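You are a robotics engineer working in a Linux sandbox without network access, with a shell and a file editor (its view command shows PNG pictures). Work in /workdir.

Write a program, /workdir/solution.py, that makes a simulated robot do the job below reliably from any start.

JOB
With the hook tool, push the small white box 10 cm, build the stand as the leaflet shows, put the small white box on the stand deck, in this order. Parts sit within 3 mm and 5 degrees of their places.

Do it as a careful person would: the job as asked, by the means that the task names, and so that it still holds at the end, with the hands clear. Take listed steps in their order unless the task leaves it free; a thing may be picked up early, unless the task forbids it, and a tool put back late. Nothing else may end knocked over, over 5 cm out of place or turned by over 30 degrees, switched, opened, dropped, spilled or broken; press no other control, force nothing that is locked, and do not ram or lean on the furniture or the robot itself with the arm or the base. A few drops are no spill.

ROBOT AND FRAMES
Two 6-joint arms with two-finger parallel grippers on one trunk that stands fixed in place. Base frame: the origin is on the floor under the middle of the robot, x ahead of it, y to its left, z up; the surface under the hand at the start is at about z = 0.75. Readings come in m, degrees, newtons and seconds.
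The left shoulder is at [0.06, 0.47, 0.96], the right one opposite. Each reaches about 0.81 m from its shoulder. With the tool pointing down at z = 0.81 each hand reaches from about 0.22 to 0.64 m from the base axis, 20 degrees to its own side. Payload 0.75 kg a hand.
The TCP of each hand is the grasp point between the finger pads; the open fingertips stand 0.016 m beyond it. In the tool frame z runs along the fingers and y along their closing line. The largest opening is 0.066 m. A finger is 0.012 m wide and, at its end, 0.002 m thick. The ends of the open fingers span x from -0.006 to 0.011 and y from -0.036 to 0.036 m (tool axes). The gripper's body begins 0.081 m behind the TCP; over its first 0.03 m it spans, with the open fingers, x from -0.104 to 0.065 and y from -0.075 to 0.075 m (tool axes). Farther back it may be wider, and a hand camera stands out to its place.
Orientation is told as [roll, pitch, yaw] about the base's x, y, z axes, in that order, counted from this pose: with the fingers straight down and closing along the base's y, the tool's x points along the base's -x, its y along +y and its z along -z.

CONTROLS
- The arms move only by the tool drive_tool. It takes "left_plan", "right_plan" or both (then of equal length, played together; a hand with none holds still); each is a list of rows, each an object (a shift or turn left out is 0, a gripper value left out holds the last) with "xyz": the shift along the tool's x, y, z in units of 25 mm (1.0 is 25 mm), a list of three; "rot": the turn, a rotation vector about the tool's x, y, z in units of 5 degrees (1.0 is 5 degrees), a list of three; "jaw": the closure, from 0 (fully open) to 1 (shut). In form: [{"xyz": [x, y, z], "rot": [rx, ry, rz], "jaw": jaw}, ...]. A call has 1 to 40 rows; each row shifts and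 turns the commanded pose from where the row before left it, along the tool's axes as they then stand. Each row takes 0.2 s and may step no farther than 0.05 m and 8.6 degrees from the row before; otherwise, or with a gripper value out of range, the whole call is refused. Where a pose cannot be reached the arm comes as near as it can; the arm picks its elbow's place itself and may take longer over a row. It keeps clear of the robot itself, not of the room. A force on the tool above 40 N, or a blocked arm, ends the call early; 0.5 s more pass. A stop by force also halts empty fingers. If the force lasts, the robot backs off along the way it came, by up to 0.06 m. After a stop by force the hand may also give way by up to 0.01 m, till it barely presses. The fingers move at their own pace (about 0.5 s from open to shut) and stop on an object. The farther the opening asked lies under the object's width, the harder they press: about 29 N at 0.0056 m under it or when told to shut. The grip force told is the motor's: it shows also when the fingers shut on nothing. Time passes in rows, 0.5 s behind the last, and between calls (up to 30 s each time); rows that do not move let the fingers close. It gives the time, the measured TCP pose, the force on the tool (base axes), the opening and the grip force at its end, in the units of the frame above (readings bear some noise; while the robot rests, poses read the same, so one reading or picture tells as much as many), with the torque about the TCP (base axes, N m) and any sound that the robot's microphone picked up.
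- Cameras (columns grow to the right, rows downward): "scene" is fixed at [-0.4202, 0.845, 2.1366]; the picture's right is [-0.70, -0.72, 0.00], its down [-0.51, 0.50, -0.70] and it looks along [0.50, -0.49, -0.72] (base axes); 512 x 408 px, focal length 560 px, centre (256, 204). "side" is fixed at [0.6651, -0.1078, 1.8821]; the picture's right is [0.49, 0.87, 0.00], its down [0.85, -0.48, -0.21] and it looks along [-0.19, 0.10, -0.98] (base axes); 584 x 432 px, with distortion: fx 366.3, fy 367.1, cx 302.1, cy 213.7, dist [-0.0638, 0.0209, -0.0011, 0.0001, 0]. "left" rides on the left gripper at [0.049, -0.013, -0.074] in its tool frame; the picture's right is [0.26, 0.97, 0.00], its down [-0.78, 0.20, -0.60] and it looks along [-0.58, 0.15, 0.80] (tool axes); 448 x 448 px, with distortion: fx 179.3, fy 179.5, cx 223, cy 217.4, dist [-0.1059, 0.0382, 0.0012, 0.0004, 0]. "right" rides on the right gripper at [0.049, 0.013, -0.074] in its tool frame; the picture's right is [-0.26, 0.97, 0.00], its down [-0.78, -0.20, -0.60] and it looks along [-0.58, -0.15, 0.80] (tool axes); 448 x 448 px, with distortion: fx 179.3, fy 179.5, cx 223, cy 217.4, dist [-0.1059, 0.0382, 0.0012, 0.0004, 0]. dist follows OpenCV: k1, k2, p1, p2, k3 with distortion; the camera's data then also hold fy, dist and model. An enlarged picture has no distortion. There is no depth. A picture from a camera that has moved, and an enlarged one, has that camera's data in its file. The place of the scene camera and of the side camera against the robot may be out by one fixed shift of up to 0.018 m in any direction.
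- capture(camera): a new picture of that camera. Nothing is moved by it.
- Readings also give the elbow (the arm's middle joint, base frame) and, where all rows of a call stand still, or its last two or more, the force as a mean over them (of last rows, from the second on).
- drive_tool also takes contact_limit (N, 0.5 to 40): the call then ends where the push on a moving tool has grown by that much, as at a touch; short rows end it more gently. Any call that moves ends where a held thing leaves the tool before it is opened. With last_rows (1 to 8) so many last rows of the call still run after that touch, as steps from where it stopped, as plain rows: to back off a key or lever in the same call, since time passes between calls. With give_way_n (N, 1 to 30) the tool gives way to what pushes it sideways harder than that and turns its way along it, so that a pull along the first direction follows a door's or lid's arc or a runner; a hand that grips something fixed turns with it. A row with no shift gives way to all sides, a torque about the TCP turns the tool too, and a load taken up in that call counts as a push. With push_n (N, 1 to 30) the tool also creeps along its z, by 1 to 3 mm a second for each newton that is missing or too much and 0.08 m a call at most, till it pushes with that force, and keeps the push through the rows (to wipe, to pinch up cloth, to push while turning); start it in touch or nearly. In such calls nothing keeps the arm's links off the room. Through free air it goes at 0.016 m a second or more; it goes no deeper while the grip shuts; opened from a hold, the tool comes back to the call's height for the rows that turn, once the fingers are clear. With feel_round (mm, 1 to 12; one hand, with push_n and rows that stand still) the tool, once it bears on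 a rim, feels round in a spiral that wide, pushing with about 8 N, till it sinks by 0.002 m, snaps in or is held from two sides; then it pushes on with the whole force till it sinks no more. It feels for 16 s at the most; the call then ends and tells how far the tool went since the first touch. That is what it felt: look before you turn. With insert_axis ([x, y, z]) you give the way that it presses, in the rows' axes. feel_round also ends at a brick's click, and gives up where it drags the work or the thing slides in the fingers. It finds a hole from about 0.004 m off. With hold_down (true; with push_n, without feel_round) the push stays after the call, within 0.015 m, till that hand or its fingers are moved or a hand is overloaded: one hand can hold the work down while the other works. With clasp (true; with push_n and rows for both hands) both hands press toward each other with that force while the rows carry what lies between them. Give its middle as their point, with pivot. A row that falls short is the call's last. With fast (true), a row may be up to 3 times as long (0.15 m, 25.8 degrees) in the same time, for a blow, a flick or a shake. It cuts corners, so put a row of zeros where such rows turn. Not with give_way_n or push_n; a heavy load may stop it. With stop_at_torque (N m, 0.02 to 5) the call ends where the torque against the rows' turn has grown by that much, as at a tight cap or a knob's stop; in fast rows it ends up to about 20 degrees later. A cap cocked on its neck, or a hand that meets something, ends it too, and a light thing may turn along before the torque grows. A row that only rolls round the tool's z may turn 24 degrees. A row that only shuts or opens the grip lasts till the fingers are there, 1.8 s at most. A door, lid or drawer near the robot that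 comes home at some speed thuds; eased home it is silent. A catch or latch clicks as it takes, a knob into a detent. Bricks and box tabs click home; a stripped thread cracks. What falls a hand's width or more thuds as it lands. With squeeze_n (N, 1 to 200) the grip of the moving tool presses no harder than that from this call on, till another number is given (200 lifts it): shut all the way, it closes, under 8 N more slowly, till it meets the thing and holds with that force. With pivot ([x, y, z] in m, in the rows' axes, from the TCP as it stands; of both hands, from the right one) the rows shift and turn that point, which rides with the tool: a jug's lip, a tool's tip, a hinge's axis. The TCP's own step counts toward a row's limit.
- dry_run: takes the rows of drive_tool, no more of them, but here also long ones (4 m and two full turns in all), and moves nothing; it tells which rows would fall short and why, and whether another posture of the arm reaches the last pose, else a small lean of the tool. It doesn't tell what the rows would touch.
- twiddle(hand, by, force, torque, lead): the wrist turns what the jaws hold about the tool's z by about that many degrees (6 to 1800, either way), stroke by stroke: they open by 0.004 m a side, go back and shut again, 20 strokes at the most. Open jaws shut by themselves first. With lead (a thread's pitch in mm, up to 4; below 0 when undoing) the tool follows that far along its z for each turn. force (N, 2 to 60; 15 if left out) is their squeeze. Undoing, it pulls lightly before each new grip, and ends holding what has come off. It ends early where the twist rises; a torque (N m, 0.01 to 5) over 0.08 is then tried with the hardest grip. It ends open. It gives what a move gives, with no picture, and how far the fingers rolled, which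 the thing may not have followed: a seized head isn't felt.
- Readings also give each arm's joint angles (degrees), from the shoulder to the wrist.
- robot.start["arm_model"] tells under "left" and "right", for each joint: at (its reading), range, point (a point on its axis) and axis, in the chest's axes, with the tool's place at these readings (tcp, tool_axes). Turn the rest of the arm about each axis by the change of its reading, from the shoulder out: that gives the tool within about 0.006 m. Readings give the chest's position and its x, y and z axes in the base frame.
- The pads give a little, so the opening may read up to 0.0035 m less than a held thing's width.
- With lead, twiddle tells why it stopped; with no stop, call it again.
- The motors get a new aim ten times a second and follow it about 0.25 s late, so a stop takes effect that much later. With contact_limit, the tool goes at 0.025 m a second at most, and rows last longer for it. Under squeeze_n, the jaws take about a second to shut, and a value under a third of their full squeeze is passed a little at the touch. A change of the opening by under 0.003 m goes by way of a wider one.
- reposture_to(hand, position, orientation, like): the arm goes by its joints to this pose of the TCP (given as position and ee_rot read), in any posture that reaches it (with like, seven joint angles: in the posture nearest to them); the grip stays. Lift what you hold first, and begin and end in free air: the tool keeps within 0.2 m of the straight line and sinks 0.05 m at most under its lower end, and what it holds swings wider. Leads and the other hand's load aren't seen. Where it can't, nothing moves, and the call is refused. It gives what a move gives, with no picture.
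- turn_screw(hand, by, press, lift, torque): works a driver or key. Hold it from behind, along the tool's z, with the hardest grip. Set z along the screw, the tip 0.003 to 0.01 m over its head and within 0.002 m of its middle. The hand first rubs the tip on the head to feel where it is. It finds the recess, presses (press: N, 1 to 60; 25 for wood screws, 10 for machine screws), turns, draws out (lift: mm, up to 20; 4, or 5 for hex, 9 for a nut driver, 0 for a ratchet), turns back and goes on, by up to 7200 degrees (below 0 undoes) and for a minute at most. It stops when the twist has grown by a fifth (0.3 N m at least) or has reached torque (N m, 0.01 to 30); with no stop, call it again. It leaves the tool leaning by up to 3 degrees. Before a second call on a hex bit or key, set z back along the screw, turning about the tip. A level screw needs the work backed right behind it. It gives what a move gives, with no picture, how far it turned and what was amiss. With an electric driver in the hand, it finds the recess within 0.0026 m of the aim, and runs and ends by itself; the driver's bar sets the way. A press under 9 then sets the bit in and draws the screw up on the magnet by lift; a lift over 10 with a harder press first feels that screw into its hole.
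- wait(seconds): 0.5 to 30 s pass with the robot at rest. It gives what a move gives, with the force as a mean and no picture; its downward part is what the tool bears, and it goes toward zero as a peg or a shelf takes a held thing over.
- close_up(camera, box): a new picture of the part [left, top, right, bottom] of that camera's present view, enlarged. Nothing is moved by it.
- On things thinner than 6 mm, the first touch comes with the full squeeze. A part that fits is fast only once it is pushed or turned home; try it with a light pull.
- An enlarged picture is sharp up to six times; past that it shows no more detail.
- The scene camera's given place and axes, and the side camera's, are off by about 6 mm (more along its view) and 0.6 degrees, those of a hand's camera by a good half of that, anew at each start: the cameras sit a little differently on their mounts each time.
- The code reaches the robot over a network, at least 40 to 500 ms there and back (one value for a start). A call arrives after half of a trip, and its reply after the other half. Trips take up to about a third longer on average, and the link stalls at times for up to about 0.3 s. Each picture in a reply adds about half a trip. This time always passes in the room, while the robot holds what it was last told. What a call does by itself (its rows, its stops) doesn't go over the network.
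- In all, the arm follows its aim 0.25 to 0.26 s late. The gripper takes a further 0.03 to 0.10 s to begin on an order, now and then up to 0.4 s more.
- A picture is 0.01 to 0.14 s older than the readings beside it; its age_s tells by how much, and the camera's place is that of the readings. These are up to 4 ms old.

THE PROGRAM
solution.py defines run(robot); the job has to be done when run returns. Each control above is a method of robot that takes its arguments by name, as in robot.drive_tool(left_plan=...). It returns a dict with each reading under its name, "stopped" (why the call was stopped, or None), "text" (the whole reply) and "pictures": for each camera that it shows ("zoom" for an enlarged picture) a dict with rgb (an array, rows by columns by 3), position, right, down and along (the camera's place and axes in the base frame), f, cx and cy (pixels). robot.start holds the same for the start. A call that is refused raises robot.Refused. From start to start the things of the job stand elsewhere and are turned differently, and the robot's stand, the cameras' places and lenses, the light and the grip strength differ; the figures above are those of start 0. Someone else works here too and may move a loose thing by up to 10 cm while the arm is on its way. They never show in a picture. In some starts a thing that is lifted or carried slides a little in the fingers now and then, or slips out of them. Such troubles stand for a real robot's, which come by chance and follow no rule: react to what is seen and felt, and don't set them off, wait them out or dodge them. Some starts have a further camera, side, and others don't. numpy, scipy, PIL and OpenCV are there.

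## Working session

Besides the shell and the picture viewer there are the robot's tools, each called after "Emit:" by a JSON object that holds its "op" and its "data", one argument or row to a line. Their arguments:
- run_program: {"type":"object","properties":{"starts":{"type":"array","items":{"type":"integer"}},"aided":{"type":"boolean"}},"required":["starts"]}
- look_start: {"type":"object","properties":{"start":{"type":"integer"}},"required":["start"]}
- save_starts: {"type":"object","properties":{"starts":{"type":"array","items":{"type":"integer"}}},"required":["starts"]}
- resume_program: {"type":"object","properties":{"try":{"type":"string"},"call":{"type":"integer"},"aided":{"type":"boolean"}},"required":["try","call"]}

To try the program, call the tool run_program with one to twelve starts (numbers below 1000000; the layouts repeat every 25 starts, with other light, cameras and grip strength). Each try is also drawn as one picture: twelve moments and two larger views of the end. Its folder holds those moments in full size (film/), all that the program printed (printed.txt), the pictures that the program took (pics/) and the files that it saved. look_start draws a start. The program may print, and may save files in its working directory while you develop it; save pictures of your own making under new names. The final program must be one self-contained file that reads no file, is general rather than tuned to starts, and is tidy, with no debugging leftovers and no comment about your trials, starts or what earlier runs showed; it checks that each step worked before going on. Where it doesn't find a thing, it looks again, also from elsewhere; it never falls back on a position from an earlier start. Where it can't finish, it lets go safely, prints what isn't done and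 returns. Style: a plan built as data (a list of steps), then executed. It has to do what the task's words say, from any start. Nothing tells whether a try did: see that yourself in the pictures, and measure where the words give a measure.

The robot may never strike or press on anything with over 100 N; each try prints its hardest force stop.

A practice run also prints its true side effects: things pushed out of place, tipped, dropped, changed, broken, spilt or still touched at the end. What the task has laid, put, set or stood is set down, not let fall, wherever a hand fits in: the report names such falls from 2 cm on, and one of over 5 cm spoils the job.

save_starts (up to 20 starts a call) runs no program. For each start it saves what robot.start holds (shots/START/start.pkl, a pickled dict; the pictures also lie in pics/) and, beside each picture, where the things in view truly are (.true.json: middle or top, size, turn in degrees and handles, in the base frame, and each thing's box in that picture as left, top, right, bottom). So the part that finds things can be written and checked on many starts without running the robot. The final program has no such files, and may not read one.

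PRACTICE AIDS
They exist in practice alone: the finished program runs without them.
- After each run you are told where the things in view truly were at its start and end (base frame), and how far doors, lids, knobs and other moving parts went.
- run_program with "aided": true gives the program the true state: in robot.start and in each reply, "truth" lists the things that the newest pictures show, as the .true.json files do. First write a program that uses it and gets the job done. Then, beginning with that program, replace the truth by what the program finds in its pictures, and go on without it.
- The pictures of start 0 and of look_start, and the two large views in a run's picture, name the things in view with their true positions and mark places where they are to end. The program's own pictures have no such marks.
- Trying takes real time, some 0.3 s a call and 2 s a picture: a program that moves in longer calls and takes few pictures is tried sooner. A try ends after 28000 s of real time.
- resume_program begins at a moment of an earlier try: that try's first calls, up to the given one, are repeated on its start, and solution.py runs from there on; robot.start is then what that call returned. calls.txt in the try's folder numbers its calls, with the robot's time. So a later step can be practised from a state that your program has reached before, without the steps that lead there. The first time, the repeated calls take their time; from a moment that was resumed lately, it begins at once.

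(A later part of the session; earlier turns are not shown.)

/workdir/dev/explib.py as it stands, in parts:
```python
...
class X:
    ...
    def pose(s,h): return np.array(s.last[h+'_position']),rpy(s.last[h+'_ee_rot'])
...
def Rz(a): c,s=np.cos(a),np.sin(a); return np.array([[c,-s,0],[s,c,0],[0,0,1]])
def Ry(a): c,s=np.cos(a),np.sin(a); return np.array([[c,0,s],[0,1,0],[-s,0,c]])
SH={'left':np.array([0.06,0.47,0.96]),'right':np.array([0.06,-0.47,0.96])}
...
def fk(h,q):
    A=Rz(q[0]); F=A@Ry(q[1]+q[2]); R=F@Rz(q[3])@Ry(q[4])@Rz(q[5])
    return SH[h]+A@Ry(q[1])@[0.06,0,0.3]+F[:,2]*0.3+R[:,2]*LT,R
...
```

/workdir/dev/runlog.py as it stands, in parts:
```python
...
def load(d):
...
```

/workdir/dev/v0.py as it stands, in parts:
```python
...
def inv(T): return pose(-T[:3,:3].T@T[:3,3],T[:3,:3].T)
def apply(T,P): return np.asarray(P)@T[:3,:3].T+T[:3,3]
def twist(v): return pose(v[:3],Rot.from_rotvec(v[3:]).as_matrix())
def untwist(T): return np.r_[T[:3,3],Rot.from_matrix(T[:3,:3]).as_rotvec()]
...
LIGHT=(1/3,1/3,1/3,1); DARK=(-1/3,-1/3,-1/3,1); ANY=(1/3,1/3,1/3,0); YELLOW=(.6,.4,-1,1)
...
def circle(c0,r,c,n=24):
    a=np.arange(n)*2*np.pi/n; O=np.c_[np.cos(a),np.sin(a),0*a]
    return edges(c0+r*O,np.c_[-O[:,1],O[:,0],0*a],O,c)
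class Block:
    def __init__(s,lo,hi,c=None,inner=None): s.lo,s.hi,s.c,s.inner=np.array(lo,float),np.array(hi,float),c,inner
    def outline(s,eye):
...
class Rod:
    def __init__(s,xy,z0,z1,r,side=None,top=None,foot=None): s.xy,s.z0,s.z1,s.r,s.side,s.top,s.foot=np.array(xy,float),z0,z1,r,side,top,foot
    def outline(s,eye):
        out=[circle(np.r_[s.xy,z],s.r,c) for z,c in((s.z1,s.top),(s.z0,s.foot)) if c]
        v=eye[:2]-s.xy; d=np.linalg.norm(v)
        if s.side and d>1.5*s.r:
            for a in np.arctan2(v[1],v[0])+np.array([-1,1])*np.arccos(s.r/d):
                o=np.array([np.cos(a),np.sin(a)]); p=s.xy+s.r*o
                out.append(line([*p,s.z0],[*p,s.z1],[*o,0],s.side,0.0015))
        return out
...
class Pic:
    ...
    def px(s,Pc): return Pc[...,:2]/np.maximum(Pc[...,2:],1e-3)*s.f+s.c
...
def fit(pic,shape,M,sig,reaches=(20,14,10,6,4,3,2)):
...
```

View /tmp/a.png

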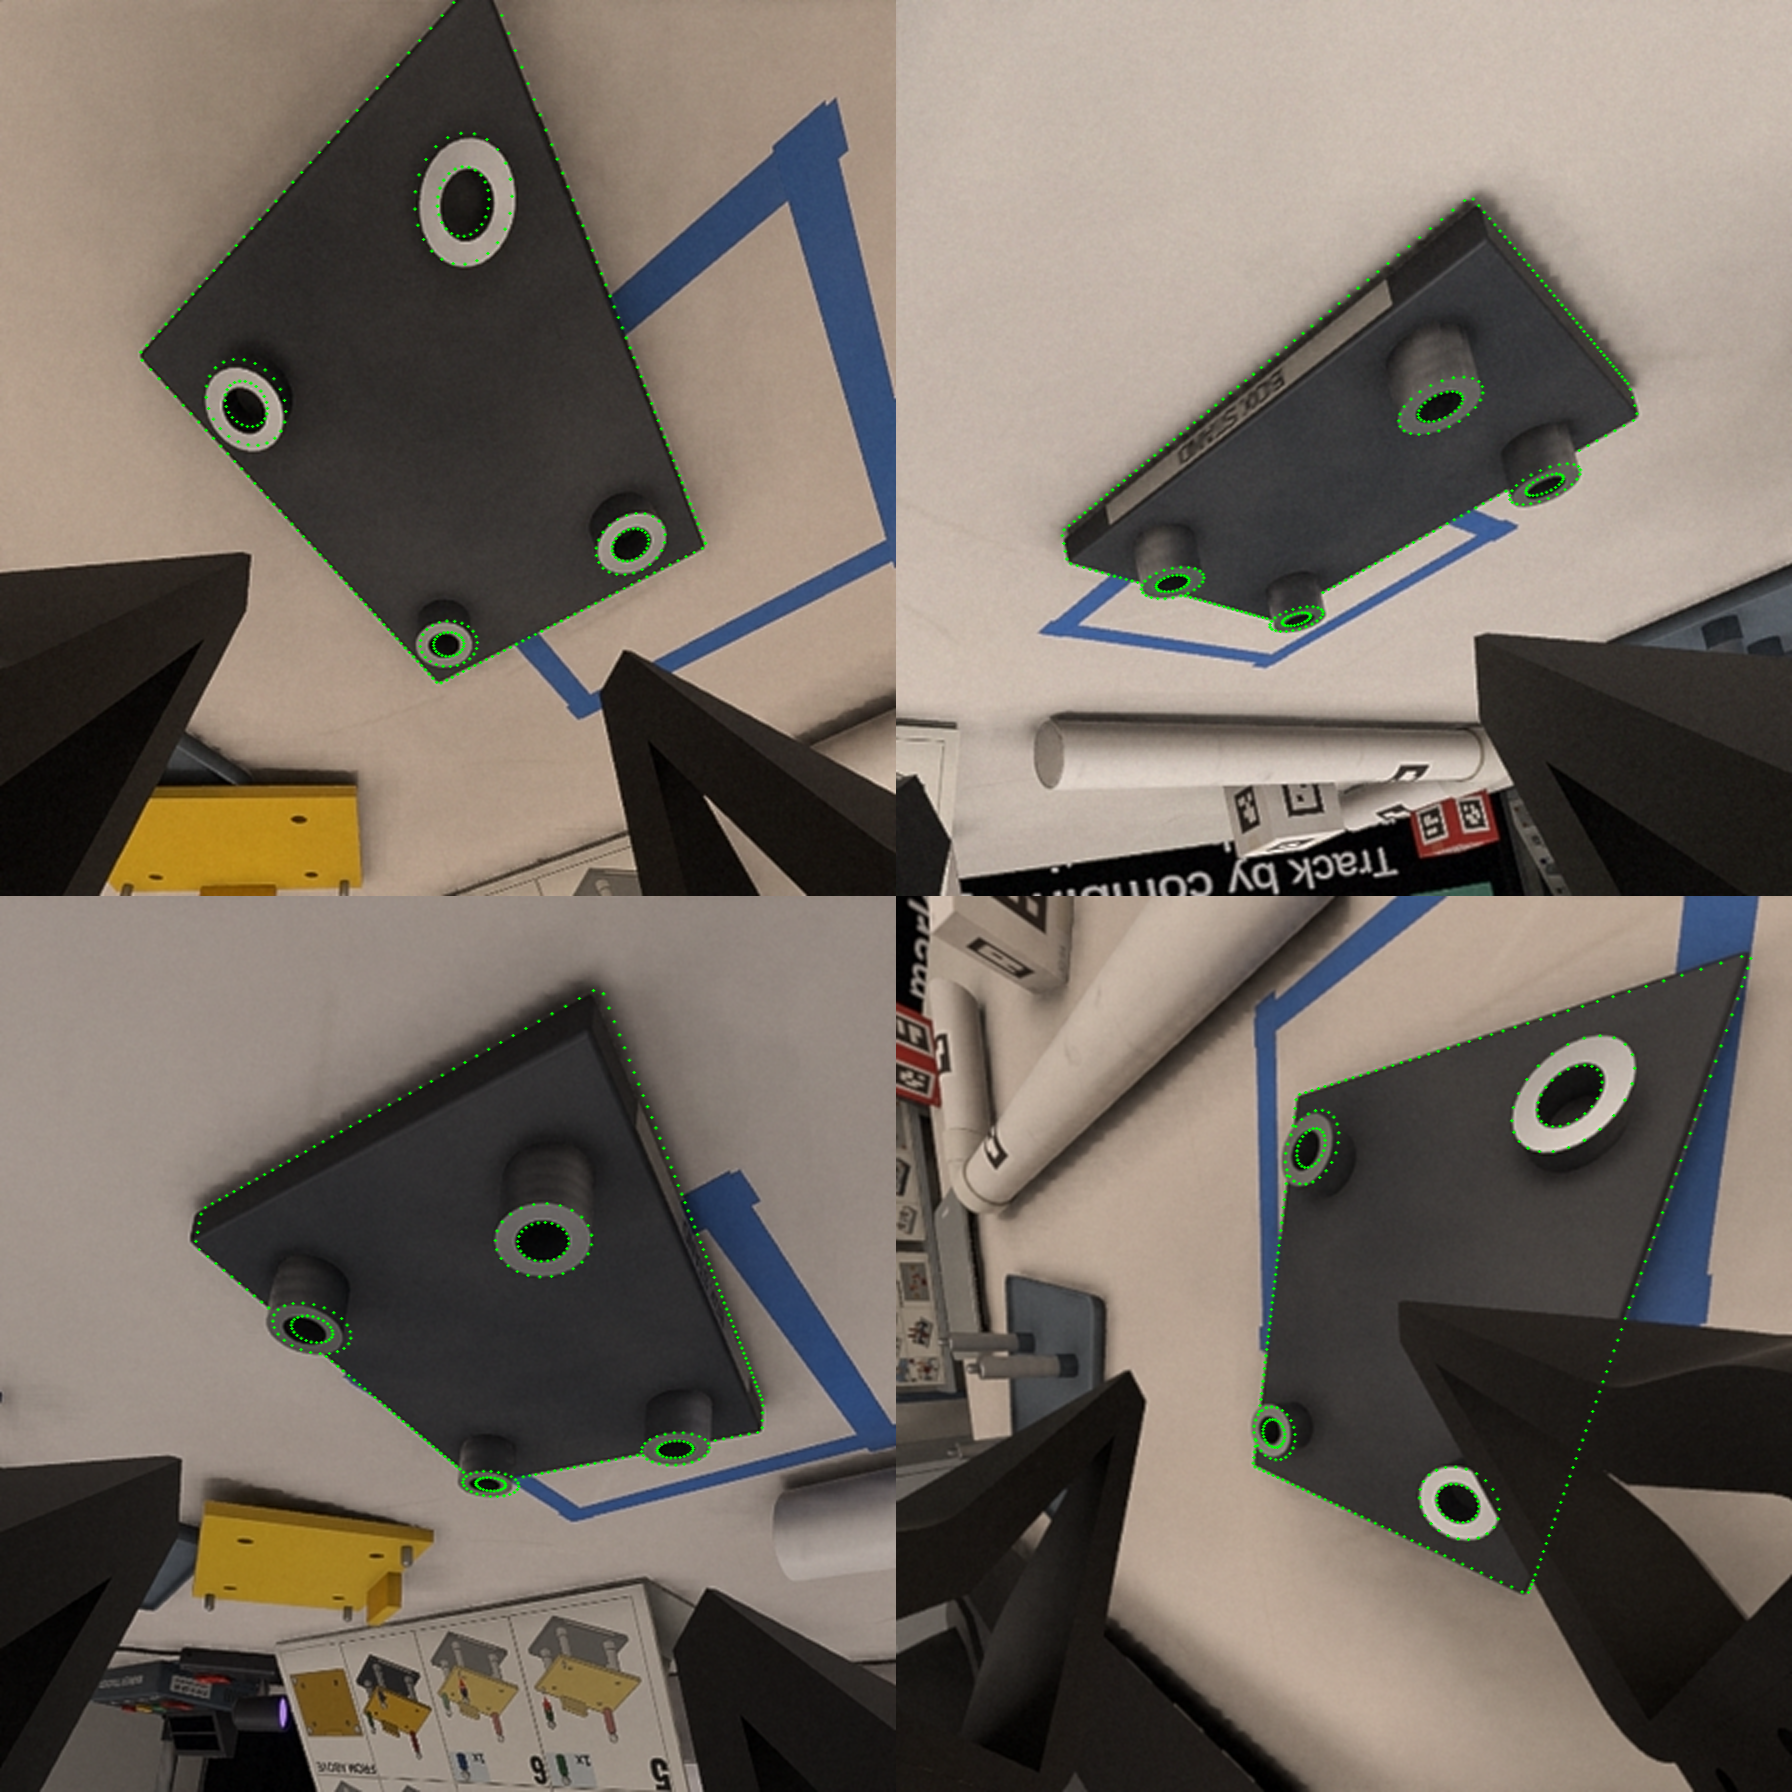

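```bash
cd /workdir; python3 - <<'E'
import re
s=open('dev/v0.py').read()
s=s.replace("def __init__(s,lo,hi,c=None,inner=None): s.lo,s.hi,s.c,s.inner=np.array(lo,float),np.array(hi,float),c,inner","def __init__(s,lo,hi,c=None,inner=None,foot=True): s.lo,s.hi,s.c,s.inner,s.foot=np.array(lo,float),np.array(hi,float),c,inner,foot")
s=s.replace("                    if c:\n","                    if c and (s.foot or k==2 or a[2]==s.hi[2]):\n")
s+='''
def refine_dims(make,p0,items,sig=[.01]*3+[.05]*3,rounds=(4,3,2,2),verbose=True):
    """items: list of [pic,M]; joint fit of dims (Schur) """
    from scipy.spatial import cKDTree
    p=np.array(p0,float)
    for reach in rounds:
        A=np.eye(len(p))/0.01**2; b=np.zeros(len(p)); qs=[]
        for it in items:
            pic=it[0]; M,qq,(E,q,n,w,r,good)=fit(pic,make(*p),it[1],sig,(reach,reach)); it[1]=M; qs.append(qq)
            eye=inv(M)[:3,3]
            full=lambda p:np.vstack([e for s in make(*p) for e in s.outline(eye)])
            Jp=[]
            for k in range(len(p)):
                d=p.copy(); d[k]+=1e-7; F=full(d); idx=cKDTree(F[:,:9]).query(E[:,:9])[1]
                Jp.append((((pic.px(apply(M,F[idx,:3]))-q)*n).sum(1)-r)/1e-7)
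            Jp=np.clip(np.array(Jp).T,-3e4,3e4)
            Jx=np.array([(((pic.px(apply(M@twist(d*1e-6),E[:,:3]))-q)*n).sum(1)-r)/1e-6 for d in np.eye(6)]).T
            ww=w/(1+(r/(reach/2))**2)**2
            Hx=np.linalg.inv(Jx.T@(Jx*ww[:,None])+np.diag(1/np.array(sig)**2)); C=Jp.T@(Jx*ww[:,None])
            A+=Jp.T@(Jp*ww[:,None])-C@Hx@C.T; b+=Jp.T@(ww*r)-C@Hx@(Jx.T@(ww*r))
        p=p-np.linalg.solve(A,b)
        if verbose: print(np.round(p*1e3,2),round(np.mean(qs),3))
    return p
'''
open('dev/v0.py','w').write(s)
E
cat > dev/cal2.py <<'E'
import sys; sys.path.insert(0,'/workdir/dev')
from explib import *; from v0 import *; from runlog import *
np.set_printoptions(precision=2,suppress=True,linewidth=220,formatter={'float':lambda v:'%6.2f'%v})
def base(a=.053,b=.037,ro=.0113,ri=.006,t=.012):
    s=[Block((-.08,-.06,0),(.08,.06,t),DARK,foot=False)]
    for x in(-a,a):
        for y in(-b,b): s+=[Rod((x,y),t,.028,ro,top=LIGHT),Rod((x,y),.028,.028,ri,top=DARK)]
    return s
if __name__=='__main__':
    res=pickle.load(open('/tmp/cal1.pkl','rb'))
    items=[[Pic(e['pic']),e['M']] for e in res[::4] if e['q']>.6]
    p=refine_dims(base,[.053,.037,.0113,.006,.012],items,rounds=(6,6,4,4,3,2,2))
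    for e in res:
        e['M'],e['q'],o=fit(Pic(e['pic']),base(*p),e['M'],[.02]*3+[.05]*3,(8,5,3,2)); e['rms']=np.sqrt(np.mean(o[4][o[5]]**2))
    pickle.dump(res,open('/tmp/cal2.pkl','wb'))
    for e in res:
        if '22' in e['run']:
            h=e['cam']; T=e['B']@inv(e['M']); Tr=Pic(e['pic']).T; D=T@inv(Tr); p=np.array(e['r'][h+'_position'])
            print(e['n'],h[0],'%.2f %.2f'%(e['q'],e['rms']),np.delete(e['r'][h+'_joint angles'],2).round().astype(int),'tcp',(apply(D,p)-p)*1e3,'rot',np.degrees(untwist(D)[3:]))
E
time python3 dev/cal2.py
```

```text
[ 52.26  38.04  11.07   6.05  11.40] 0.692
[ 52.16  38.10  11.07   6.09  11.28] 0.881
[ 52.15  38.10  11.07   6.09  11.26] 0.885
[ 52.15  38.10  11.07   6.09  11.26] 0.885
[ 52.14  38.09  11.07   6.09  11.24] 0.887
[ 52.14  38.08  11.07   6.09  11.22] 0.887
[ 52.13  38.08  11.07   6.09  11.22] 0.886
7 l 0.97 0.28 [52 28 70 -1 72  2] tcp [ -0.29  -8.64  -4.36] rot [  0.18  -2.26  -4.99]
9 l 0.99 0.23 [52 38 68 -1 65  1] tcp [ -0.16  -8.12  -4.64] rot [  0.08  -2.28  -5.10]
11 l 0.98 0.24 [52 53 38 -1 89  1] tcp [ -0.28  -7.45  -6.04] rot [ -0.28  -1.68  -4.87]
13 l 0.90 0.25 [52 27 94 -2 36  2] tcp [ -0.98  -9.53  -2.34] rot [  0.60  -2.88  -5.22]
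15 l 0.83 0.18 [ 53  11 122 -10   9  11] tcp [ -3.34 -10.97   0.70] rot [  1.16  -3.37  -5.08]
17 l 0.83 0.19 [ 53   6 130 -35   4  37] tcp [ -5.36 -11.71   1.30] rot [  1.17  -2.72  -5.27]
19 l 0.98 0.26 [52 22 82 -1 57  2] tcp [ -0.42  -9.10  -3.10] rot [  0.52  -2.77  -5.00]
21 l 0.98 0.25 [51 38 72  0 52 40] tcp [  0.67  -7.91  -3.42] rot [  0.40  -2.81  -5.14]
23 l 0.97 0.28 [50 39 71  0 52 79] tcp [  0.88  -6.42  -3.49] rot [  0.33  -2.97  -5.10]
25 l 0.82 0.30 [ 49  35  83   1  41 127] tcp [ -0.40  -5.11  -3.57] rot [  0.46  -3.36  -5.08]
27 l 0.98 0.27 [51 41 59  0 68 61] tcp [  1.20  -7.06  -4.01] rot [  0.15  -2.63  -5.01]
29 l 0.99 0.19 [51 43 61  0 63  1] tcp [ -0.09  -8.71  -3.68] rot [  0.35  -2.55  -5.02]
31 l 0.80 0.23 [ 51  38  76  -1  50 -39] tcp [ -1.86  -8.99  -3.72] rot [  0.67  -2.68  -5.14]
33 l 0.91 0.25 [ 51  37  78  -1  49 -80] tcp [ -3.01  -8.47  -4.00] rot [  0.74  -2.83  -5.07]
35 l 0.90 0.25 [  50   33   88    0   38 -131] tcp [ -3.46  -6.96  -4.06] rot [  0.89  -3.36  -4.99]
37 l 0.88 0.19 [ 51  35  70  -1  62 -60] tcp [ -2.06  -8.45  -4.23] rot [  0.72  -2.58  -4.98]
39 l 0.90 0.29 [ 66  48  56 -27  72  21] tcp [ -0.23 -10.11  -3.77] rot [  1.50  -0.83  -5.27]
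41 l 0.94 0.18 [ 37  46  57  26  71 -20] tcp [ -0.34  -7.02  -5.83] rot [ -0.37  -3.45  -4.05]
43 l 0.94 0.16 [32 33 83 38 56 -6] tcp [ -0.08  -5.45  -5.83] rot [  0.19  -4.17  -3.74]
45 l 0.92 0.23 [ 71  31  87 -41  54  12] tcp [ -3.01 -11.81  -3.42] rot [  2.13  -0.97  -5.31]
47 l 0.99 0.18 [51 48 58  0 62  0] tcp [  0.05  -8.52  -3.91] rot [  0.37  -2.50  -5.04]
49 l 0.98 0.16 [51 49 56  0 62  0] tcp [  0.09  -8.68  -4.01] rot [  0.41  -2.56  -5.02]
51 l 0.99 0.17 [51 50 54  0 63  0] tcp [ -0.09  -8.61  -4.20] rot [  0.41  -2.53  -5.01]
53 l 0.98 0.17 [51 50 55  0 63  0] tcp [ -0.07  -8.89  -3.96] rot [  0.40  -2.48  -5.04]
55 l 0.97 0.22 [51 50 57  0 62  0] tcp [  0.09  -8.44  -4.28] rot [  0.27  -2.35  -5.10]
57 l 0.95 0.24 [51 49 59  0 61  0] tcp [  0.05  -8.64  -4.09] rot [  0.19  -2.29  -5.14]
59 l 0.95 0.18 [51 49 58  0 61  0] tcp [ -0.21  -8.26  -4.31] rot [  0.29  -2.33  -5.11]
61 l 0.96 0.20 [50 49 58  0 61  0] tcp [ -0.05  -8.27  -4.15] rot [  0.30  -2.41  -5.09]
63 l 0.97 0.21 [50 49 58  0 61 -1] tcp [ -0.21  -8.36  -3.96] rot [  0.28  -2.40  -5.11]
65 l 0.97 0.20 [50 49 58  0 61 -1] tcp [ -0.05  -8.29  -3.98] rot [  0.29  -2.42  -5.08]
67 l 0.98 0.22 [51 49 58  0 61  0] tcp [  0.28  -8.49  -4.10] rot [  0.30  -2.41  -5.09]
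69 l 0.97 0.21 [51 49 58  0 61  0] tcp [ -0.19  -8.42  -4.02] rot [  0.32  -2.42  -5.08]
71 l 0.97 0.20 [51 49 58  0 61  0] tcp [  0.03  -8.50  -4.20] rot [  0.28  -2.45  -5.08]
73 l 0.99 0.19 [51 49 56  0 64  0] tcp [ -0.04  -8.41  -4.28] rot [  0.26  -2.38  -5.08]
75 l 0.99 0.17 [51 49 54  0 66  0] tcp [ -0.08  -8.39  -4.18] rot [  0.30  -2.43  -5.02]
77 l 0.99 0.18 [51 49 54  0 64  0] tcp [  0.08  -8.40  -4.17] rot [  0.39  -2.51  -5.01]
79 l 0.99 0.19 [51 49 57  0 62  0] tcp [  0.08  -8.66  -4.03] rot [  0.36  -2.53  -5.05]
93 r 0.96 0.19 [50 40 49  1 81 -4] tcp [  3.98  -8.32  -1.68] rot [ -0.28   2.49   0.11]
95 r 0.96 0.20 [51 51 42  1 77 -4] tcp [  3.87  -7.82  -1.46] rot [ -0.28   2.45   0.01]
97 r 0.95 0.21 [51 64 17  1 93 -4] tcp [  0.34 -12.28  -7.07] rot [ -1.10   3.09   0.25]
99 r 0.87 0.22 [50 31 90  5 30 -8] tcp [  5.75  -6.42  -3.66] rot [ -0.31   2.41  -0.31]
101 r 0.82 0.25 [ 48  19 115  52   5 -56] tcp [  5.53  -0.52  -1.83] rot [  1.04   2.45   0.64]
103 r 0.80 0.21 [ 48  18 116  65   4 -69] tcp [  5.61   0.43  -1.23] rot [  1.37   2.31   0.76]
105 r 0.81 0.23 [ 48  18 116  63   5 -68] tcp [  5.73   0.49  -1.25] rot [  1.42   2.24   0.79]
107 r 0.70 0.25 [ 52  35  93   8   8 -50] tcp [  7.72  -3.64  -3.53] rot [ -0.40   2.44  -0.22]
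109 r 0.66 0.25 [ 55  35  91  -5  10 -75] tcp [  8.26  -3.96  -2.89] rot [ -0.73   2.24  -0.65]
111 r 0.94 0.20 [  59   36   98 -113    4  -14] tcp [ 17.61  -1.34   4.79] rot [  0.94  -0.74  -2.39]
113 r 0.81 0.21 [ 52  32  90   3  21 -64] tcp [  7.28  -4.57  -3.26] rot [ -0.59   2.41  -0.44]
115 r 0.83 0.27 [ 51  36  90   8  15 -10] tcp [  6.83  -5.66  -4.29] rot [ -0.35   2.38  -0.26]
117 r 0.75 0.29 [ 51  36 100  67   2 -29] tcp [  4.33   0.27  -2.89] rot [  1.36   2.32   0.70]
119 r 0.83 0.24 [ 53  36 104 168   3 -89] tcp [ 10.63   4.22   3.30] rot [  3.11  -0.38  -0.46]
121 r 0.84 0.21 [ 55  36 106 176   9 -68] tcp [ 12.01   3.83   4.41] rot [  3.03  -0.74  -0.84]
123 r 0.68 0.20 [ 54  34 106 136   2 -55] tcp [  4.41   4.06  -0.03] rot [  2.99   0.84   0.21]
125 r 0.71 0.31 [ 34  47  90  92  37 -80] tcp [  6.32   1.29   3.98] rot [  2.41   1.11   0.41]
real	0m10.690s
user	0m9.837s
sys	0m0.999s
```

```bash
cd /workdir; cat > dev/cal3.py <<'E'
import sys; sys.path.insert(0,'/workdir/dev')
from explib import *; from v0 import *; from runlog import *
from scipy.optimize import least_squares
np.set_printoptions(precision=2,suppress=True,linewidth=220,formatter={'float':lambda v:'%5.2f'%v})
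res=[e for e in pickle.load(open('/tmp/cal2.pkl','rb')) if e['q']>0.8]
def joints(r,h):
    q=np.radians(np.delete(r[h+'_joint angles'],2))
    return q*([-1,1,1,-1,1,-1] if h=='left' else 1)
def grav(h,q):
    def U(q):
        A=Rz(q[0]); F=A@Ry(q[1]+q[2]); p,R=fk(h,q); el=(A@Ry(q[1])@[0.06,0,0.3])[2]
        return 9.81*(0.8*el*.65+0.75*(el+F[2,2]*.17)+0.95*(el+F[2,2]*.3+R[2,2]*.085-R[2,0]*.01))
    return -np.array([(U(q+d*1e-6)-U(q))/1e-6 for d in np.eye(6)])
for e in res:
    h=e['cam']; e['j']=joints(e['r'],h); e['g']=grav(h,e['j']); e['Tr']=Pic(e['pic']).T; e['Ti']=inv(pose(*fk(h,e['j'])))
def run(es,sag,extra,show=False):
    def f(x):
        B=es[0]['B']@twist(np.array([x[0],x[1],0,0,0,x[2]])); out=[]
        for e in es:
            h=e['cam']; y=x[3:33] if h=='left' else x[33:63]
            q=e['j']+y[:6]+sag*y[12:18]*e['g']+extra*(y[18:24]*np.sin(e['j'])+y[24:30]*np.cos(e['j']))
            T=pose(*fk(h,q))@e['Ti']@e['Tr']@twist(y[6:12])
            d=untwist(inv(B)@T@e['M']); out.append(np.r_[d[:3]*1e3,np.degrees(d[3:])])
        return np.array(out)
    sig=np.r_[.0003,.0003,.005,np.tile(np.r_[[.04]*6,[.003]*3,[.006]*3,[.01]*6,[.01]*12],2)]
    s=least_squares(lambda x:np.r_[(f(x*sig)/[.2,.2,.2,.1,.1,.1]).ravel(),x],np.zeros(63),loss='soft_l1',max_nfev=8); x=s.x*sig; r=f(x)
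    print(es[0]['run'],len(es),'sag',sag,'extra',extra,'rms',np.sqrt((r**2).mean(0)),'B',x[:2]*1e3,'%.2f'%np.degrees(x[2]))
    if sag:
      for y in(x[3:33],x[33:]): print('   off',np.degrees(y[:6]),'mount',y[6:9]*1e3,np.degrees(y[9:12]),'sag',np.degrees(y[13:17]),np.degrees(y[18:]) if extra else '')
if __name__=='__main__':
  for d in sorted({e['run'] for e in res}):
    es=[e for e in res if e['run']==d]
    for sag,extra in[(0,0),(1,0),(1,1)]: run(es,sag,extra)
E
time python3 dev/cal3.py
```

```text
runs/005_start13 32 sag 0 extra 0 rms [ 1.57  2.06  1.14  0.24  0.38  0.19] B [ 0.00  0.01] 0.02
runs/005_start13 32 sag 1 extra 0 rms [ 2.16  2.82  1.41  0.44  0.34  0.48] B [ 0.00  0.00] 0.01
   off [-0.61  0.12 -0.24  0.58  0.35  0.33] mount [-0.08 -0.11  0.06] [ 0.01 -0.01  0.01] sag [-0.01 -0.06 -0.00  0.00] 
   off [ 0.13 -0.21  0.09 -0.28 -0.59  0.37] mount [-0.25  0.00 -0.17] [-0.00 -0.02 -0.00] sag [-0.00  0.01  0.01 -0.01] 
runs/005_start13 32 sag 1 extra 1 rms [ 1.45  1.89  0.97  0.19  0.33  0.20] B [ 0.00  0.00] 0.03
   off [-0.63  0.31 -0.41  1.04  0.85  0.41] mount [-0.20 -0.17  0.16] [ 0.02 -0.02  0.00] sag [-0.01 -0.09 -0.00  0.01] [ 0.03 -0.02 -0.03 -0.00  0.01 -0.00 -0.02  0.03 -0.01  0.04  0.03  0.01]
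   off [ 0.28 -0.38  0.29 -0.56 -0.88  0.89] mount [-0.43 -0.00 -0.36] [-0.01 -0.04  0.00] sag [ 0.00  0.05  0.02 -0.01] [ 0.03  0.02  0.00 -0.03 -0.05 -0.01 -0.02 -0.05  0.01 -0.03 -0.02  0.04]
runs/005_start18 16 sag 0 extra 0 rms [ 0.73  2.21  1.25  0.40  0.21  0.50] B [-0.00 -0.01] -0.08
runs/005_start18 16 sag 1 extra 0 rms [ 1.06  3.51  1.20  0.95  0.39  1.12] B [-0.00 -0.00] -0.01
   off [-1.16  0.10  0.02  1.56 -0.95 -0.71] mount [-0.24 -0.37 -0.18] [-0.01  0.02 -0.00] sag [ 0.04 -0.08 -0.00  0.00] 
   off [ 0.00  0.00  0.00  0.00  0.00  0.00] mount [ 0.00  0.00  0.00] [ 0.00  0.00  0.00] sag [ 0.00  0.00  0.00  0.00] 
runs/005_start18 16 sag 1 extra 1 rms [ 1.25  4.45  1.73  1.09  0.40  1.10] B [ 0.00 -0.00] -0.01
   off [-1.08  0.15 -0.05  1.22 -0.80 -0.50] mount [-0.16 -0.31 -0.12] [-0.00  0.01 -0.00] sag [ 0.02 -0.09 -0.00 -0.00] [ 0.05  0.01 -0.01 -0.01 -0.02 -0.01 -0.05  0.01 -0.02  0.03 -0.04 -0.02]
   off [ 0.00  0.00  0.00  0.00  0.00  0.00] mount [ 0.00  0.00  0.00] [ 0.00  0.00  0.00] sag [ 0.00  0.00  0.00  0.00] [ 0.00  0.00  0.00  0.00  0.00  0.00  0.00  0.00  0.00  0.00  0.00  0.00]
runs/005_start22 49 sag 0 extra 0 rms [ 2.48  2.51  1.34  0.72  0.97  2.22] B [-0.00  0.00] 0.01
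runs/005_start22 49 sag 1 extra 0 rms [ 3.83  3.58  2.06  1.28  1.57  3.52] B [-0.00  0.00] 0.00
   off [-0.42  0.16 -0.61  0.49 -0.81  0.39] mount [-0.08  0.10  0.30] [-0.01 -0.00  0.01] sag [ 0.10 -0.16 -0.00 -0.01] 
   off [-0.10 -0.03 -0.06  0.03  0.36  0.01] mount [ 0.01 -0.04 -0.01] [ 0.00  0.00  0.00] sag [ 0.02  0.00  0.00  0.00] 
runs/005_start22 49 sag 1 extra 1 rms [ 1.72  2.21  1.07  0.52  0.79  1.33] B [-0.00  0.00] 0.02
   off [-0.85  0.43 -0.33  1.79 -1.03  1.95] mount [-0.19  0.15  0.47] [-0.02 -0.03  0.03] sag [ 0.05 -0.11 -0.01 -0.02] [ 0.04 -0.02 -0.00  0.01 -0.06 -0.01 -0.04  0.04 -0.06  0.12 -0.02  0.10]
   off [-0.56 -0.10 -0.36  0.24  1.37 -0.02] mount [ 0.00 -0.23 -0.01] [ 0.01  0.01  0.00] sag [ 0.04 -0.02  0.00  0.01] [-0.03  0.01 -0.03  0.00  0.04 -0.01 -0.02 -0.01  0.05 -0.00  0.06 -0.01]
runs/005_start24 33 sag 0 extra 0 rms [ 2.36  2.27  1.84  0.22  0.29  0.19] B [ 0.01  0.00] 0.02
runs/005_start24 33 sag 1 extra 0 rms [ 3.89  4.21  3.50  1.04  1.10  1.58] B [ 0.00 -0.00] 0.02
   off [-0.97 -0.03 -0.43  1.23 -0.87  0.66] mount [ 0.00  0.10  0.19] [-0.01 -0.01  0.01] sag [ 0.09 -0.11 -0.00 -0.02] 
   off [-0.47 -0.48  0.46  1.86 -0.15  0.63] mount [ 0.25 -0.29 -0.55] [ 0.02  0.01  0.02] sag [-0.14  0.14 -0.00  0.01] 
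runs/005_start24 33 sag 1 extra 1 rms [ 6.49  6.01  4.06  1.92  1.49  2.70] B [ 0.00 -0.00] 0.01
   off [-0.47 -0.05 -0.17  0.36 -0.34  0.22] mount [-0.02  0.04  0.06] [-0.00 -0.00  0.00] sag [ 0.01 -0.04 -0.00 -0.01] [ 0.02  0.00 -0.01  0.00 -0.01 -0.00 -0.02 -0.01  0.00  0.02 -0.02  0.01]
   off [ 0.02 -0.24  0.23  0.73  0.05  0.26] mount [ 0.11 -0.07 -0.20] [ 0.01  0.01  0.01] sag [-0.11  0.06 -0.00  0.01] [ 0.00 -0.01  0.01  0.00  0.01 -0.00 -0.00 -0.01  0.00  0.04 -0.00  0.01]
real	0m29.204s
user	0m35.151s
sys	0m0.320s
```

```bash
cd /workdir; cat >> dev/v0.py <<'E'
def gn(f,n,its=5,c=3):
    x=np.zeros(n)
    for it in range(its):
        r=f(x); J=np.array([(f(x+d*1e-4)-r)/1e-4 for d in np.eye(n)]).T
        w=1/(1+(r/c)**2) if it>1 else np.ones(len(r))
        x=x-np.linalg.solve(J.T@(J*w[:,None])+np.eye(n),J.T@(w*r)+x)
    return x
E
python3 - <<'E'
s=open('/workdir/dev/cal3.py').read()
s=s.replace("s=least_squares(lambda x:np.r_[(f(x*sig)/[.2,.2,.2,.1,.1,.1]).ravel(),x],np.zeros(63),loss='soft_l1',max_nfev=8); x=s.x*sig","x=gn(lambda x:(f(x*sig)/[.2,.2,.2,.1,.1,.1]).ravel(),63)*sig")
open('/workdir/dev/cal3.py','w').write(s)
E
time python3 dev/cal3.py
```

```text
runs/005_start13 32 sag 0 extra 0 rms [ 0.71  0.73  0.82  0.16  0.15  0.17] B [-0.59  1.83] 0.10
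runs/005_start13 32 sag 1 extra 0 rms [ 0.70  0.60  0.51  0.15  0.17  0.17] B [-0.16  1.16] 0.05
   off [-0.55 -0.34  1.10  1.59  1.36  0.05] mount [-1.80 -1.12  4.02] [ 0.56 -0.42 -0.30] sag [-0.01 -0.37 -0.14 -0.54] 
   off [ 0.44 -0.15  0.31 -0.73 -1.06  1.16] mount [-0.38  0.80 -1.61] [ 0.02 -0.06  0.04] sag [ 0.01 -0.00  0.03 -0.12] 
runs/005_start13 32 sag 1 extra 1 rms [ 0.52  0.50  0.44  0.13  0.23  0.18] B [-0.18  0.56] -0.00
   off [-0.56  0.57  0.41  1.77  1.17  0.10] mount [-0.86 -0.46  2.33] [ 0.60 -0.38 -0.29] sag [-0.05 -0.28  0.12 -1.06] [-0.15 -0.20  0.11 -0.32 -0.11  0.04 -0.42 -0.21  0.26 -0.14  0.43  0.02]
   off [ 0.27 -0.54  0.71 -0.84 -0.86  1.19] mount [-0.19 -0.38  0.02] [ 0.06 -0.06  0.03] sag [ 0.02 -0.02 -0.30 -0.23] [ 0.38  0.03 -0.02 -0.24 -0.12  0.04 -0.25 -0.15 -0.06  0.11 -0.03 -0.02]
runs/005_start18 16 sag 0 extra 0 rms [ 0.40  1.61  1.12  0.21  0.17  0.12] B [-0.61 -0.19] -0.76
runs/005_start18 16 sag 1 extra 0 rms [ 0.41  1.49  0.95  0.24  0.17  0.12] B [-0.37 -0.15] -0.72
   off [-1.28  0.22 -0.18  2.79 -1.01 -2.05] mount [-1.62 -2.41 -1.49] [-0.29  0.30  0.19] sag [ 0.04 -0.08  0.39  0.15] 
   off [ 0.00  0.00  0.00  0.00  0.00  0.00] mount [ 0.00  0.00  0.00] [ 0.00  0.00  0.00] sag [ 0.00  0.00  0.00  0.00] 
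runs/005_start18 16 sag 1 extra 1 rms [ 0.40  1.47  0.93  0.25  0.16  0.11] B [-0.54 -0.17] -0.73
   off [-1.31 -1.71  0.12  2.80 -1.04 -2.03] mount [-1.53 -2.84 -0.70] [-0.24  0.29  0.19] sag [ 0.09 -0.06  0.35  0.20] [ 0.05  0.51 -0.31  0.03 -0.03 -0.08  0.10  1.38 -0.08 -0.00  0.04 -0.09]
   off [ 0.00  0.00  0.00  0.00  0.00  0.00] mount [ 0.00  0.00  0.00] [ 0.00  0.00  0.00] sag [ 0.00  0.00  0.00  0.00] [ 0.00  0.00  0.00  0.00  0.00  0.00  0.00  0.00  0.00  0.00  0.00  0.00]
runs/005_start22 49 sag 0 extra 0 rms [ 0.43  0.88  0.85  0.14  0.15  0.06] B [ 0.55 -0.89] -1.06
runs/005_start22 49 sag 1 extra 0 rms [ 0.43  0.84  0.74  0.13  0.15  0.06] B [ 0.24 -0.66] -1.06
   off [-0.90 -0.31  0.51  1.18 -1.78  4.76] mount [-0.49 -1.21  4.90] [ 0.19 -0.25  0.09] sag [ 0.02 -0.01  0.16 -0.13] 
   off [-0.82  0.04 -0.53  1.16  2.16  0.29] mount [-2.99 -1.13  0.69] [ 0.15  0.20  0.22] sag [ 0.04 -0.11 -0.31  0.08] 
runs/005_start22 49 sag 1 extra 1 rms [ 0.38  0.46  0.40  0.09  0.12  0.07] B [ 0.18 -0.39] -1.02
   off [-0.06 -0.70  0.33  0.86 -1.36  4.71] mount [-0.41 -1.53  5.35] [ 0.20 -0.27  0.08] sag [-0.01  0.08  0.10 -0.34] [ 0.78  0.47 -0.07  0.03 -0.37 -0.01 -0.37  0.33 -0.01  0.36 -0.15 -0.02]
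   off [-0.87  1.88 -0.48  1.18  2.06  0.02] mount [-2.45 -0.23 -1.11] [ 0.05  0.22  0.24] sag [-0.02 -0.03 -0.39  0.28] [ 0.27 -0.04 -0.90 -0.16  0.33 -0.26 -0.33 -1.03 -0.25  0.01  0.11  0.13]
runs/005_start24 33 sag 0 extra 0 rms [ 0.30  0.31  0.40  0.06  0.10  0.05] B [ 0.48 -1.56] 0.30
runs/005_start24 33 sag 1 extra 0 rms [ 0.27  0.30  0.26  0.08  0.09  0.06] B [ 0.66 -0.82] 0.34
   off [-0.99 -0.45  0.40  2.46 -1.68  2.37] mount [-3.00  0.58  4.56] [ 0.00 -0.04  0.08] sag [ 0.04  0.01  0.58  0.19] 
   off [-1.26 -0.09  0.06  3.69 -0.62 -1.25] mount [ 0.76  0.62 -8.22] [ 0.35  0.07  0.01] sag [-0.00  0.02 -0.21 -0.18] 
runs/005_start24 33 sag 1 extra 1 rms [ 0.26  0.27  0.24  0.09  0.08  0.06] B [ 0.42 -0.61] 0.33
   off [-1.03 -0.52  0.19  2.35 -1.60  2.35] mount [-2.98  0.73  4.39] [-0.03 -0.05  0.09] sag [ 0.01  0.08 -0.13  0.29] [-0.01  0.28 -0.07  0.13 -0.03  0.04  0.00  0.22 -0.04  0.10 -0.14 -0.02]
   off [-1.40 -0.95  0.64  3.68 -0.52 -1.20] mount [ 0.93 -0.63 -6.53] [ 0.38  0.07  0.03] sag [ 0.09 -0.05 -0.39 -0.11] [ 0.35 -0.32 -0.07 -0.21  0.04  0.01 -0.24 -0.11 -0.18 -0.02 -0.04 -0.02]
real	0m20.489s
user	0m24.752s
sys	0m0.287s
```

```bash
cd /workdir; cat > dev/cal4.py <<'E'
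from cal3 import *
from cal2 import base
# is the stated focal length / centre right?
for d in sorted({e['run'] for e in res}):
  for h in SH:
    es=[e for e in res if e['run']==d and e['cam']==h][:14]
    if not es: continue
    A=np.zeros((3,3)); b=np.zeros(3)
    for e in es:
        pic=Pic(e['pic']); M,qq,(E,q,n,w,r,good)=fit(pic,base(.0521,.0381,.01107,.0061,.0112),e['M'],[.02]*3+[.05]*3,(3,2))
        uv=pic.px(apply(M,E[:,:3])); z=pic.f/179.3
        Jp=np.c_[((uv-pic.c)*n).sum(1)/100,n*z]
        Jx=np.array([(((pic.px(apply(M@twist(u*1e-6),E[:,:3]))-q)*n).sum(1)-r)/1e-6 for u in np.eye(6)]).T
        ww=w/(1+(r/.7)**2)**2; Hx=np.linalg.inv(Jx.T@(Jx*ww[:,None])); C=Jp.T@(Jx*ww[:,None])
        A+=Jp.T@(Jp*ww[:,None])-C@Hx@C.T; b+=Jp.T@(ww*r)-C@Hx@(Jx.T@(ww*r))
    print(d,h,'f% cx cy',-np.linalg.solve(A,b))
def run2(es,link,back):
    h=es[0]['cam']
    def f(x):
        B=es[0]['B']@twist(np.array([x[0],x[1],0,0,0,x[2]])); out=[]
        y=x[3:]
        for e in es:
            q=e['j']+y[:6]+y[12:18]*e['g']+back*y[18:24]*np.tanh(e['g']/0.03)
            p,R=fk(h,q); F=Rz(q[0])@Ry(q[1]+q[2]); U=Rz(q[0])@Ry(q[1])
            p=p+link*(y[24]*U[:,2]+y[25]*F[:,2]+y[26]*R[:,2])
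            S=pose(SH[h])
            T=S@twist(link*np.r_[0,0,0,y[27:29],0])@inv(S)@pose(p,R)@e['Ti']@e['Tr']@twist(y[6:12])
            D=T@e['M']; out.append(np.r_[(D[:3,3]-B[:3,3])*1e3,np.degrees(untwist(D@inv(B))[3:])])
        return np.array(out)
    sig=np.r_[.0003,.0003,.005,[.04]*6,[.003]*3,[.006]*3,[.003]*6,[.005]*6,[.003]*3,.005,.005]
    x=gn(lambda x:(f(x*sig)/[.2,.2,.2,.1,.1,.1]).ravel(),len(sig))*sig; r=f(x); y=x[3:]
    print(es[0]['run'],h,len(es),link,back,'rms',np.sqrt((r**2).mean(0)),'back',np.degrees(y[19:24]),'link',y[24:27]*1e3,np.degrees(y[27:29]))
    return r
for d in ['runs/005_start13','runs/005_start22']:
  for h in SH:
    es=[e for e in res if e['run']==d and e['cam']==h]
    for a in[(1,0),(0,1),(0,0)]: r=run2(es,*a)
    if '13' in d:
        for e,v in zip(es,r): print('  ',e['n'],'%.2f'%e['q'],np.degrees(e['j']).round().astype(int),v)
E
cd /workdir; PYTHONPATH=dev python3 dev/cal4.py
```

```text
Traceback (most recent call last):
  File "/workdir/dev/cal4.py", line 1, in <module>
    from cal3 import *
  File "/workdir/dev/cal3.py", line 2, in <module>
    from explib import *; from v0 import *; from runlog import *
                          ^^^^^^^^^^^^^^^^
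  File "/workdir/dev/v0.py", line 1, in <module>
    import numpy as np, cv2
ModuleNotFoundError: No module named 'cv2'
```

```bash
cd /workdir; python3 dev/cal4.py
```

```text
runs/005_start13 left f% cx cy [  0.12  -0.09   0.14]
runs/005_start13 right f% cx cy [ -0.16   0.12  -0.13]
runs/005_start18 left f% cx cy [ -0.12   0.34  -0.39]
runs/005_start22 left f% cx cy [  0.23  -0.07   0.54]
runs/005_start22 right f% cx cy [ -0.20   0.23  -0.29]
runs/005_start24 left f% cx cy [ -0.29   0.10  -0.25]
runs/005_start24 right f% cx cy [  0.36   0.03   0.62]
runs/005_start13 left 12 1 0 rms [  1.14   0.94   0.75   0.09   0.10   0.15] back [  0.00   0.00   0.00   0.00   0.00] link [  1.07   0.04   1.64] [ -0.61   0.73]
runs/005_start13 left 12 0 1 rms [  1.25   0.98   0.86   0.22   0.29   0.20] back [ -0.01   0.02   0.34  -0.13  -0.00] link [  0.00   0.00   0.00] [  0.00   0.00]
runs/005_start13 left 12 0 0 rms [  1.26   0.93   0.81   0.20   0.27   0.25] back [  0.00   0.00   0.00   0.00   0.00] link [  0.00   0.00   0.00] [  0.00   0.00]
   7 0.98 [-55  36  56   0  78  -2] [ -0.57  -0.19  -0.08   0.20  -0.35   0.37]
   9 1.00 [-55  46  52   0  72  -1] [ -0.76   0.16   0.37   0.27  -0.36   0.36]
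   11 1.00 [-55  63  19   0  95  -1] [ -0.34  -0.13   0.17   0.30  -0.43   0.37]
   13 0.89 [-55  30  90   1  34  -2] [  0.29  -0.57  -0.07   0.11  -0.30   0.19]
   15 0.84 [-56  15 119  22   5 -24] [  1.25   0.82  -0.48   0.12  -0.11   0.05]
   17 0.83 [-56  12 123  48   3 -50] [  0.00  -0.06   0.10   0.11   0.07  -0.18]
   19 0.83 [-56  12 123  50   3 -51] [  0.28  -0.04   0.30   0.09   0.06  -0.13]
   21 0.81 [-54  30 104  34   1 -74] [  2.52  -0.44   2.23  -0.07   0.02  -0.15]
   23 0.88 [-53  30 104 -14   2 -65] [  3.16   2.98  -1.27  -0.13  -0.46   0.22]
   27 0.88 [ -52   29  109   65   -3 -162] [ -0.19   0.24   0.23  -0.18  -0.14  -0.11]
   31 0.80 [-56  34 107 -17 -11  17] [ -0.13   0.03  -0.43  -0.12  -0.05  -0.23]
   39 0.89 [ -66   39   80 -143  -39  102] [ -0.10   0.43  -0.80  -0.40  -0.31  -0.33]
runs/005_start13 right 20 1 0 rms [  0.14   0.19   0.19   0.05   0.05   0.04] back [  0.00   0.00   0.00   0.00   0.00] link [ -0.79  -0.62  -1.07] [  0.03  -0.01]
runs/005_start13 right 20 0 1 rms [  0.14   0.18   0.19   0.07   0.06   0.03] back [ -0.00   0.00  -0.01  -0.01  -0.04] link [  0.00   0.00   0.00] [  0.00   0.00]
runs/005_start13 right 20 0 0 rms [  0.14   0.19   0.18   0.06   0.06   0.04] back [  0.00   0.00   0.00   0.00   0.00] link [  0.00   0.00   0.00] [  0.00   0.00]
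   93 0.99 [47 31 65  1 75 -5] [  0.13   0.01  -0.16  -0.02   0.02  -0.01]
   95 0.97 [48 40 63  1 68 -4] [ -0.06  -0.05  -0.05  -0.02   0.01   0.01]
   97 0.99 [49 60 25  0 95 -3] [  0.20   0.29   0.24  -0.03  -0.02  -0.01]
   99 0.92 [48 29 91  4 37 -7] [  0.11   0.04   0.01  -0.01   0.04   0.01]
   101 0.84 [ 46  12 120  26  11 -30] [  0.22   0.02   0.02   0.05  -0.01  -0.01]
   105 0.94 [ 45   7 102   5  46 -10] [ -0.10  -0.00   0.27  -0.07   0.15   0.08]
   107 0.95 [ 49  26  88   2  42 -44] [ -0.04   0.03   0.01  -0.00   0.01   0.03]
   109 0.91 [ 52  26  86   1  43 -80] [  0.15  -0.11  -0.13  -0.07   0.05   0.01]
   111 0.90 [  56   24   97   -3   32 -124] [  0.11  -0.13  -0.04  -0.08   0.05   0.01]
   113 0.90 [ 50  26  77   2  57 -64] [  0.14   0.10   0.04  -0.01  -0.02  -0.00]
   115 0.95 [48 27 85  2 48 -6] [ -0.09  -0.01  -0.04  -0.06   0.08   0.02]
   117 0.87 [ 48  22 100   4  34  33] [ -0.07  -0.11   0.48  -0.05   0.02  -0.00]
   119 0.89 [ 50  21 104   2  32  76] [ -0.02   0.48   0.05  -0.11  -0.02  -0.04]
   121 0.88 [ 55  19 110  -3  22 136] [ -0.42  -0.28   0.41  -0.19   0.13  -0.01]
   123 0.89 [50 18 99  2 45 57] [ -0.02  -0.01  -0.09  -0.05  -0.02  -0.06]
   125 0.93 [ 32  34  78  33  61 -35] [ -0.14   0.07  -0.13  -0.04  -0.01  -0.06]
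   127 0.96 [ 64  27  84 -30  58  26] [ -0.08  -0.12  -0.01  -0.01   0.01   0.05]
   129 0.87 [ 70  18 100 -45  50  15] [  0.09   0.03  -0.09  -0.02   0.07   0.08]
   131 0.90 [ 25  22 104  51  50 -31] [  0.02   0.47  -0.27   0.01  -0.01  -0.07]
   133 0.95 [48 32 83  3 46 -6] [  0.05  -0.03   0.01  -0.02   0.03  -0.01]
runs/005_start22 left 37 1 0 rms [  0.22   0.18   0.18   0.06   0.07   0.05] back [  0.00   0.00   0.00   0.00   0.00] link [  0.06  -1.15   2.29] [  0.12  -0.17]
runs/005_start22 left 37 0 1 rms [  0.20   0.19   0.21   0.05   0.11   0.04] back [ -0.00   0.01   0.03  -0.05  -0.07] link [  0.00   0.00   0.00] [  0.00   0.00]
runs/005_start22 left 37 0 0 rms [  0.20   0.18   0.21   0.05   0.11   0.05] back [  0.00   0.00   0.00   0.00   0.00] link [  0.00   0.00   0.00] [  0.00   0.00]
runs/005_start22 right 12 1 0 rms [  1.10   1.39   1.32   0.22   0.18   0.03] back [  0.00   0.00   0.00   0.00   0.00] link [  0.23  -0.02   0.86] [  0.23   0.51]
runs/005_start22 right 12 0 1 rms [  1.04   1.41   1.43   0.18   0.26   0.05] back [  0.00  -0.01   0.02   0.05  -0.07] link [  0.00   0.00   0.00] [  0.00   0.00]
runs/005_start22 right 12 0 0 rms [  1.06   1.45   1.44   0.19   0.27   0.05] back [  0.00   0.00   0.00   0.00   0.00] link [  0.00   0.00   0.00] [  0.00   0.00]
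```

```bash
cd /workdir; python3 - <<'E'
import sys; sys.path.insert(0,'/workdir/dev')
from explib import *; from v0 import *; from runlog import *
L,P=load('runs/005_start13')
F=[e for e in P if e['kw']['box']==[124,130,324,330] and e['cam']=='right']
def grid(im,z=2):
    im=cv2.resize((255*(im[...,::-1]/255.)**0.55).astype(np.uint8),None,fx=z,fy=z,interpolation=cv2.INTER_CUBIC)
    for k in range(0,448,50):
        for j in range(0,448,50): cv2.circle(im,(k*z,j*z),1,(0,255,0),-1)
        cv2.putText(im,str(k),(k*z,12),0,.4,(0,160,0));cv2.putText(im,str(k),(0,k*z),0,.4,(0,255,0))
    return im
cv2.imwrite('/tmp/a.png',np.hstack([grid(F[0]['pic']['rgb']),grid(F[2]['pic']['rgb'])]))
for e in F: print(e['r']['right_grip_width'],e['pic']['f'],e['pic']['cx'],e['pic']['cy'])
E
```

```text
0.0659 378.2 221.8 195.3
0.0402 378.2 221.8 195.3
0.016 378.2 221.8 195.3
0.0 378.2 221.8 195.3
```

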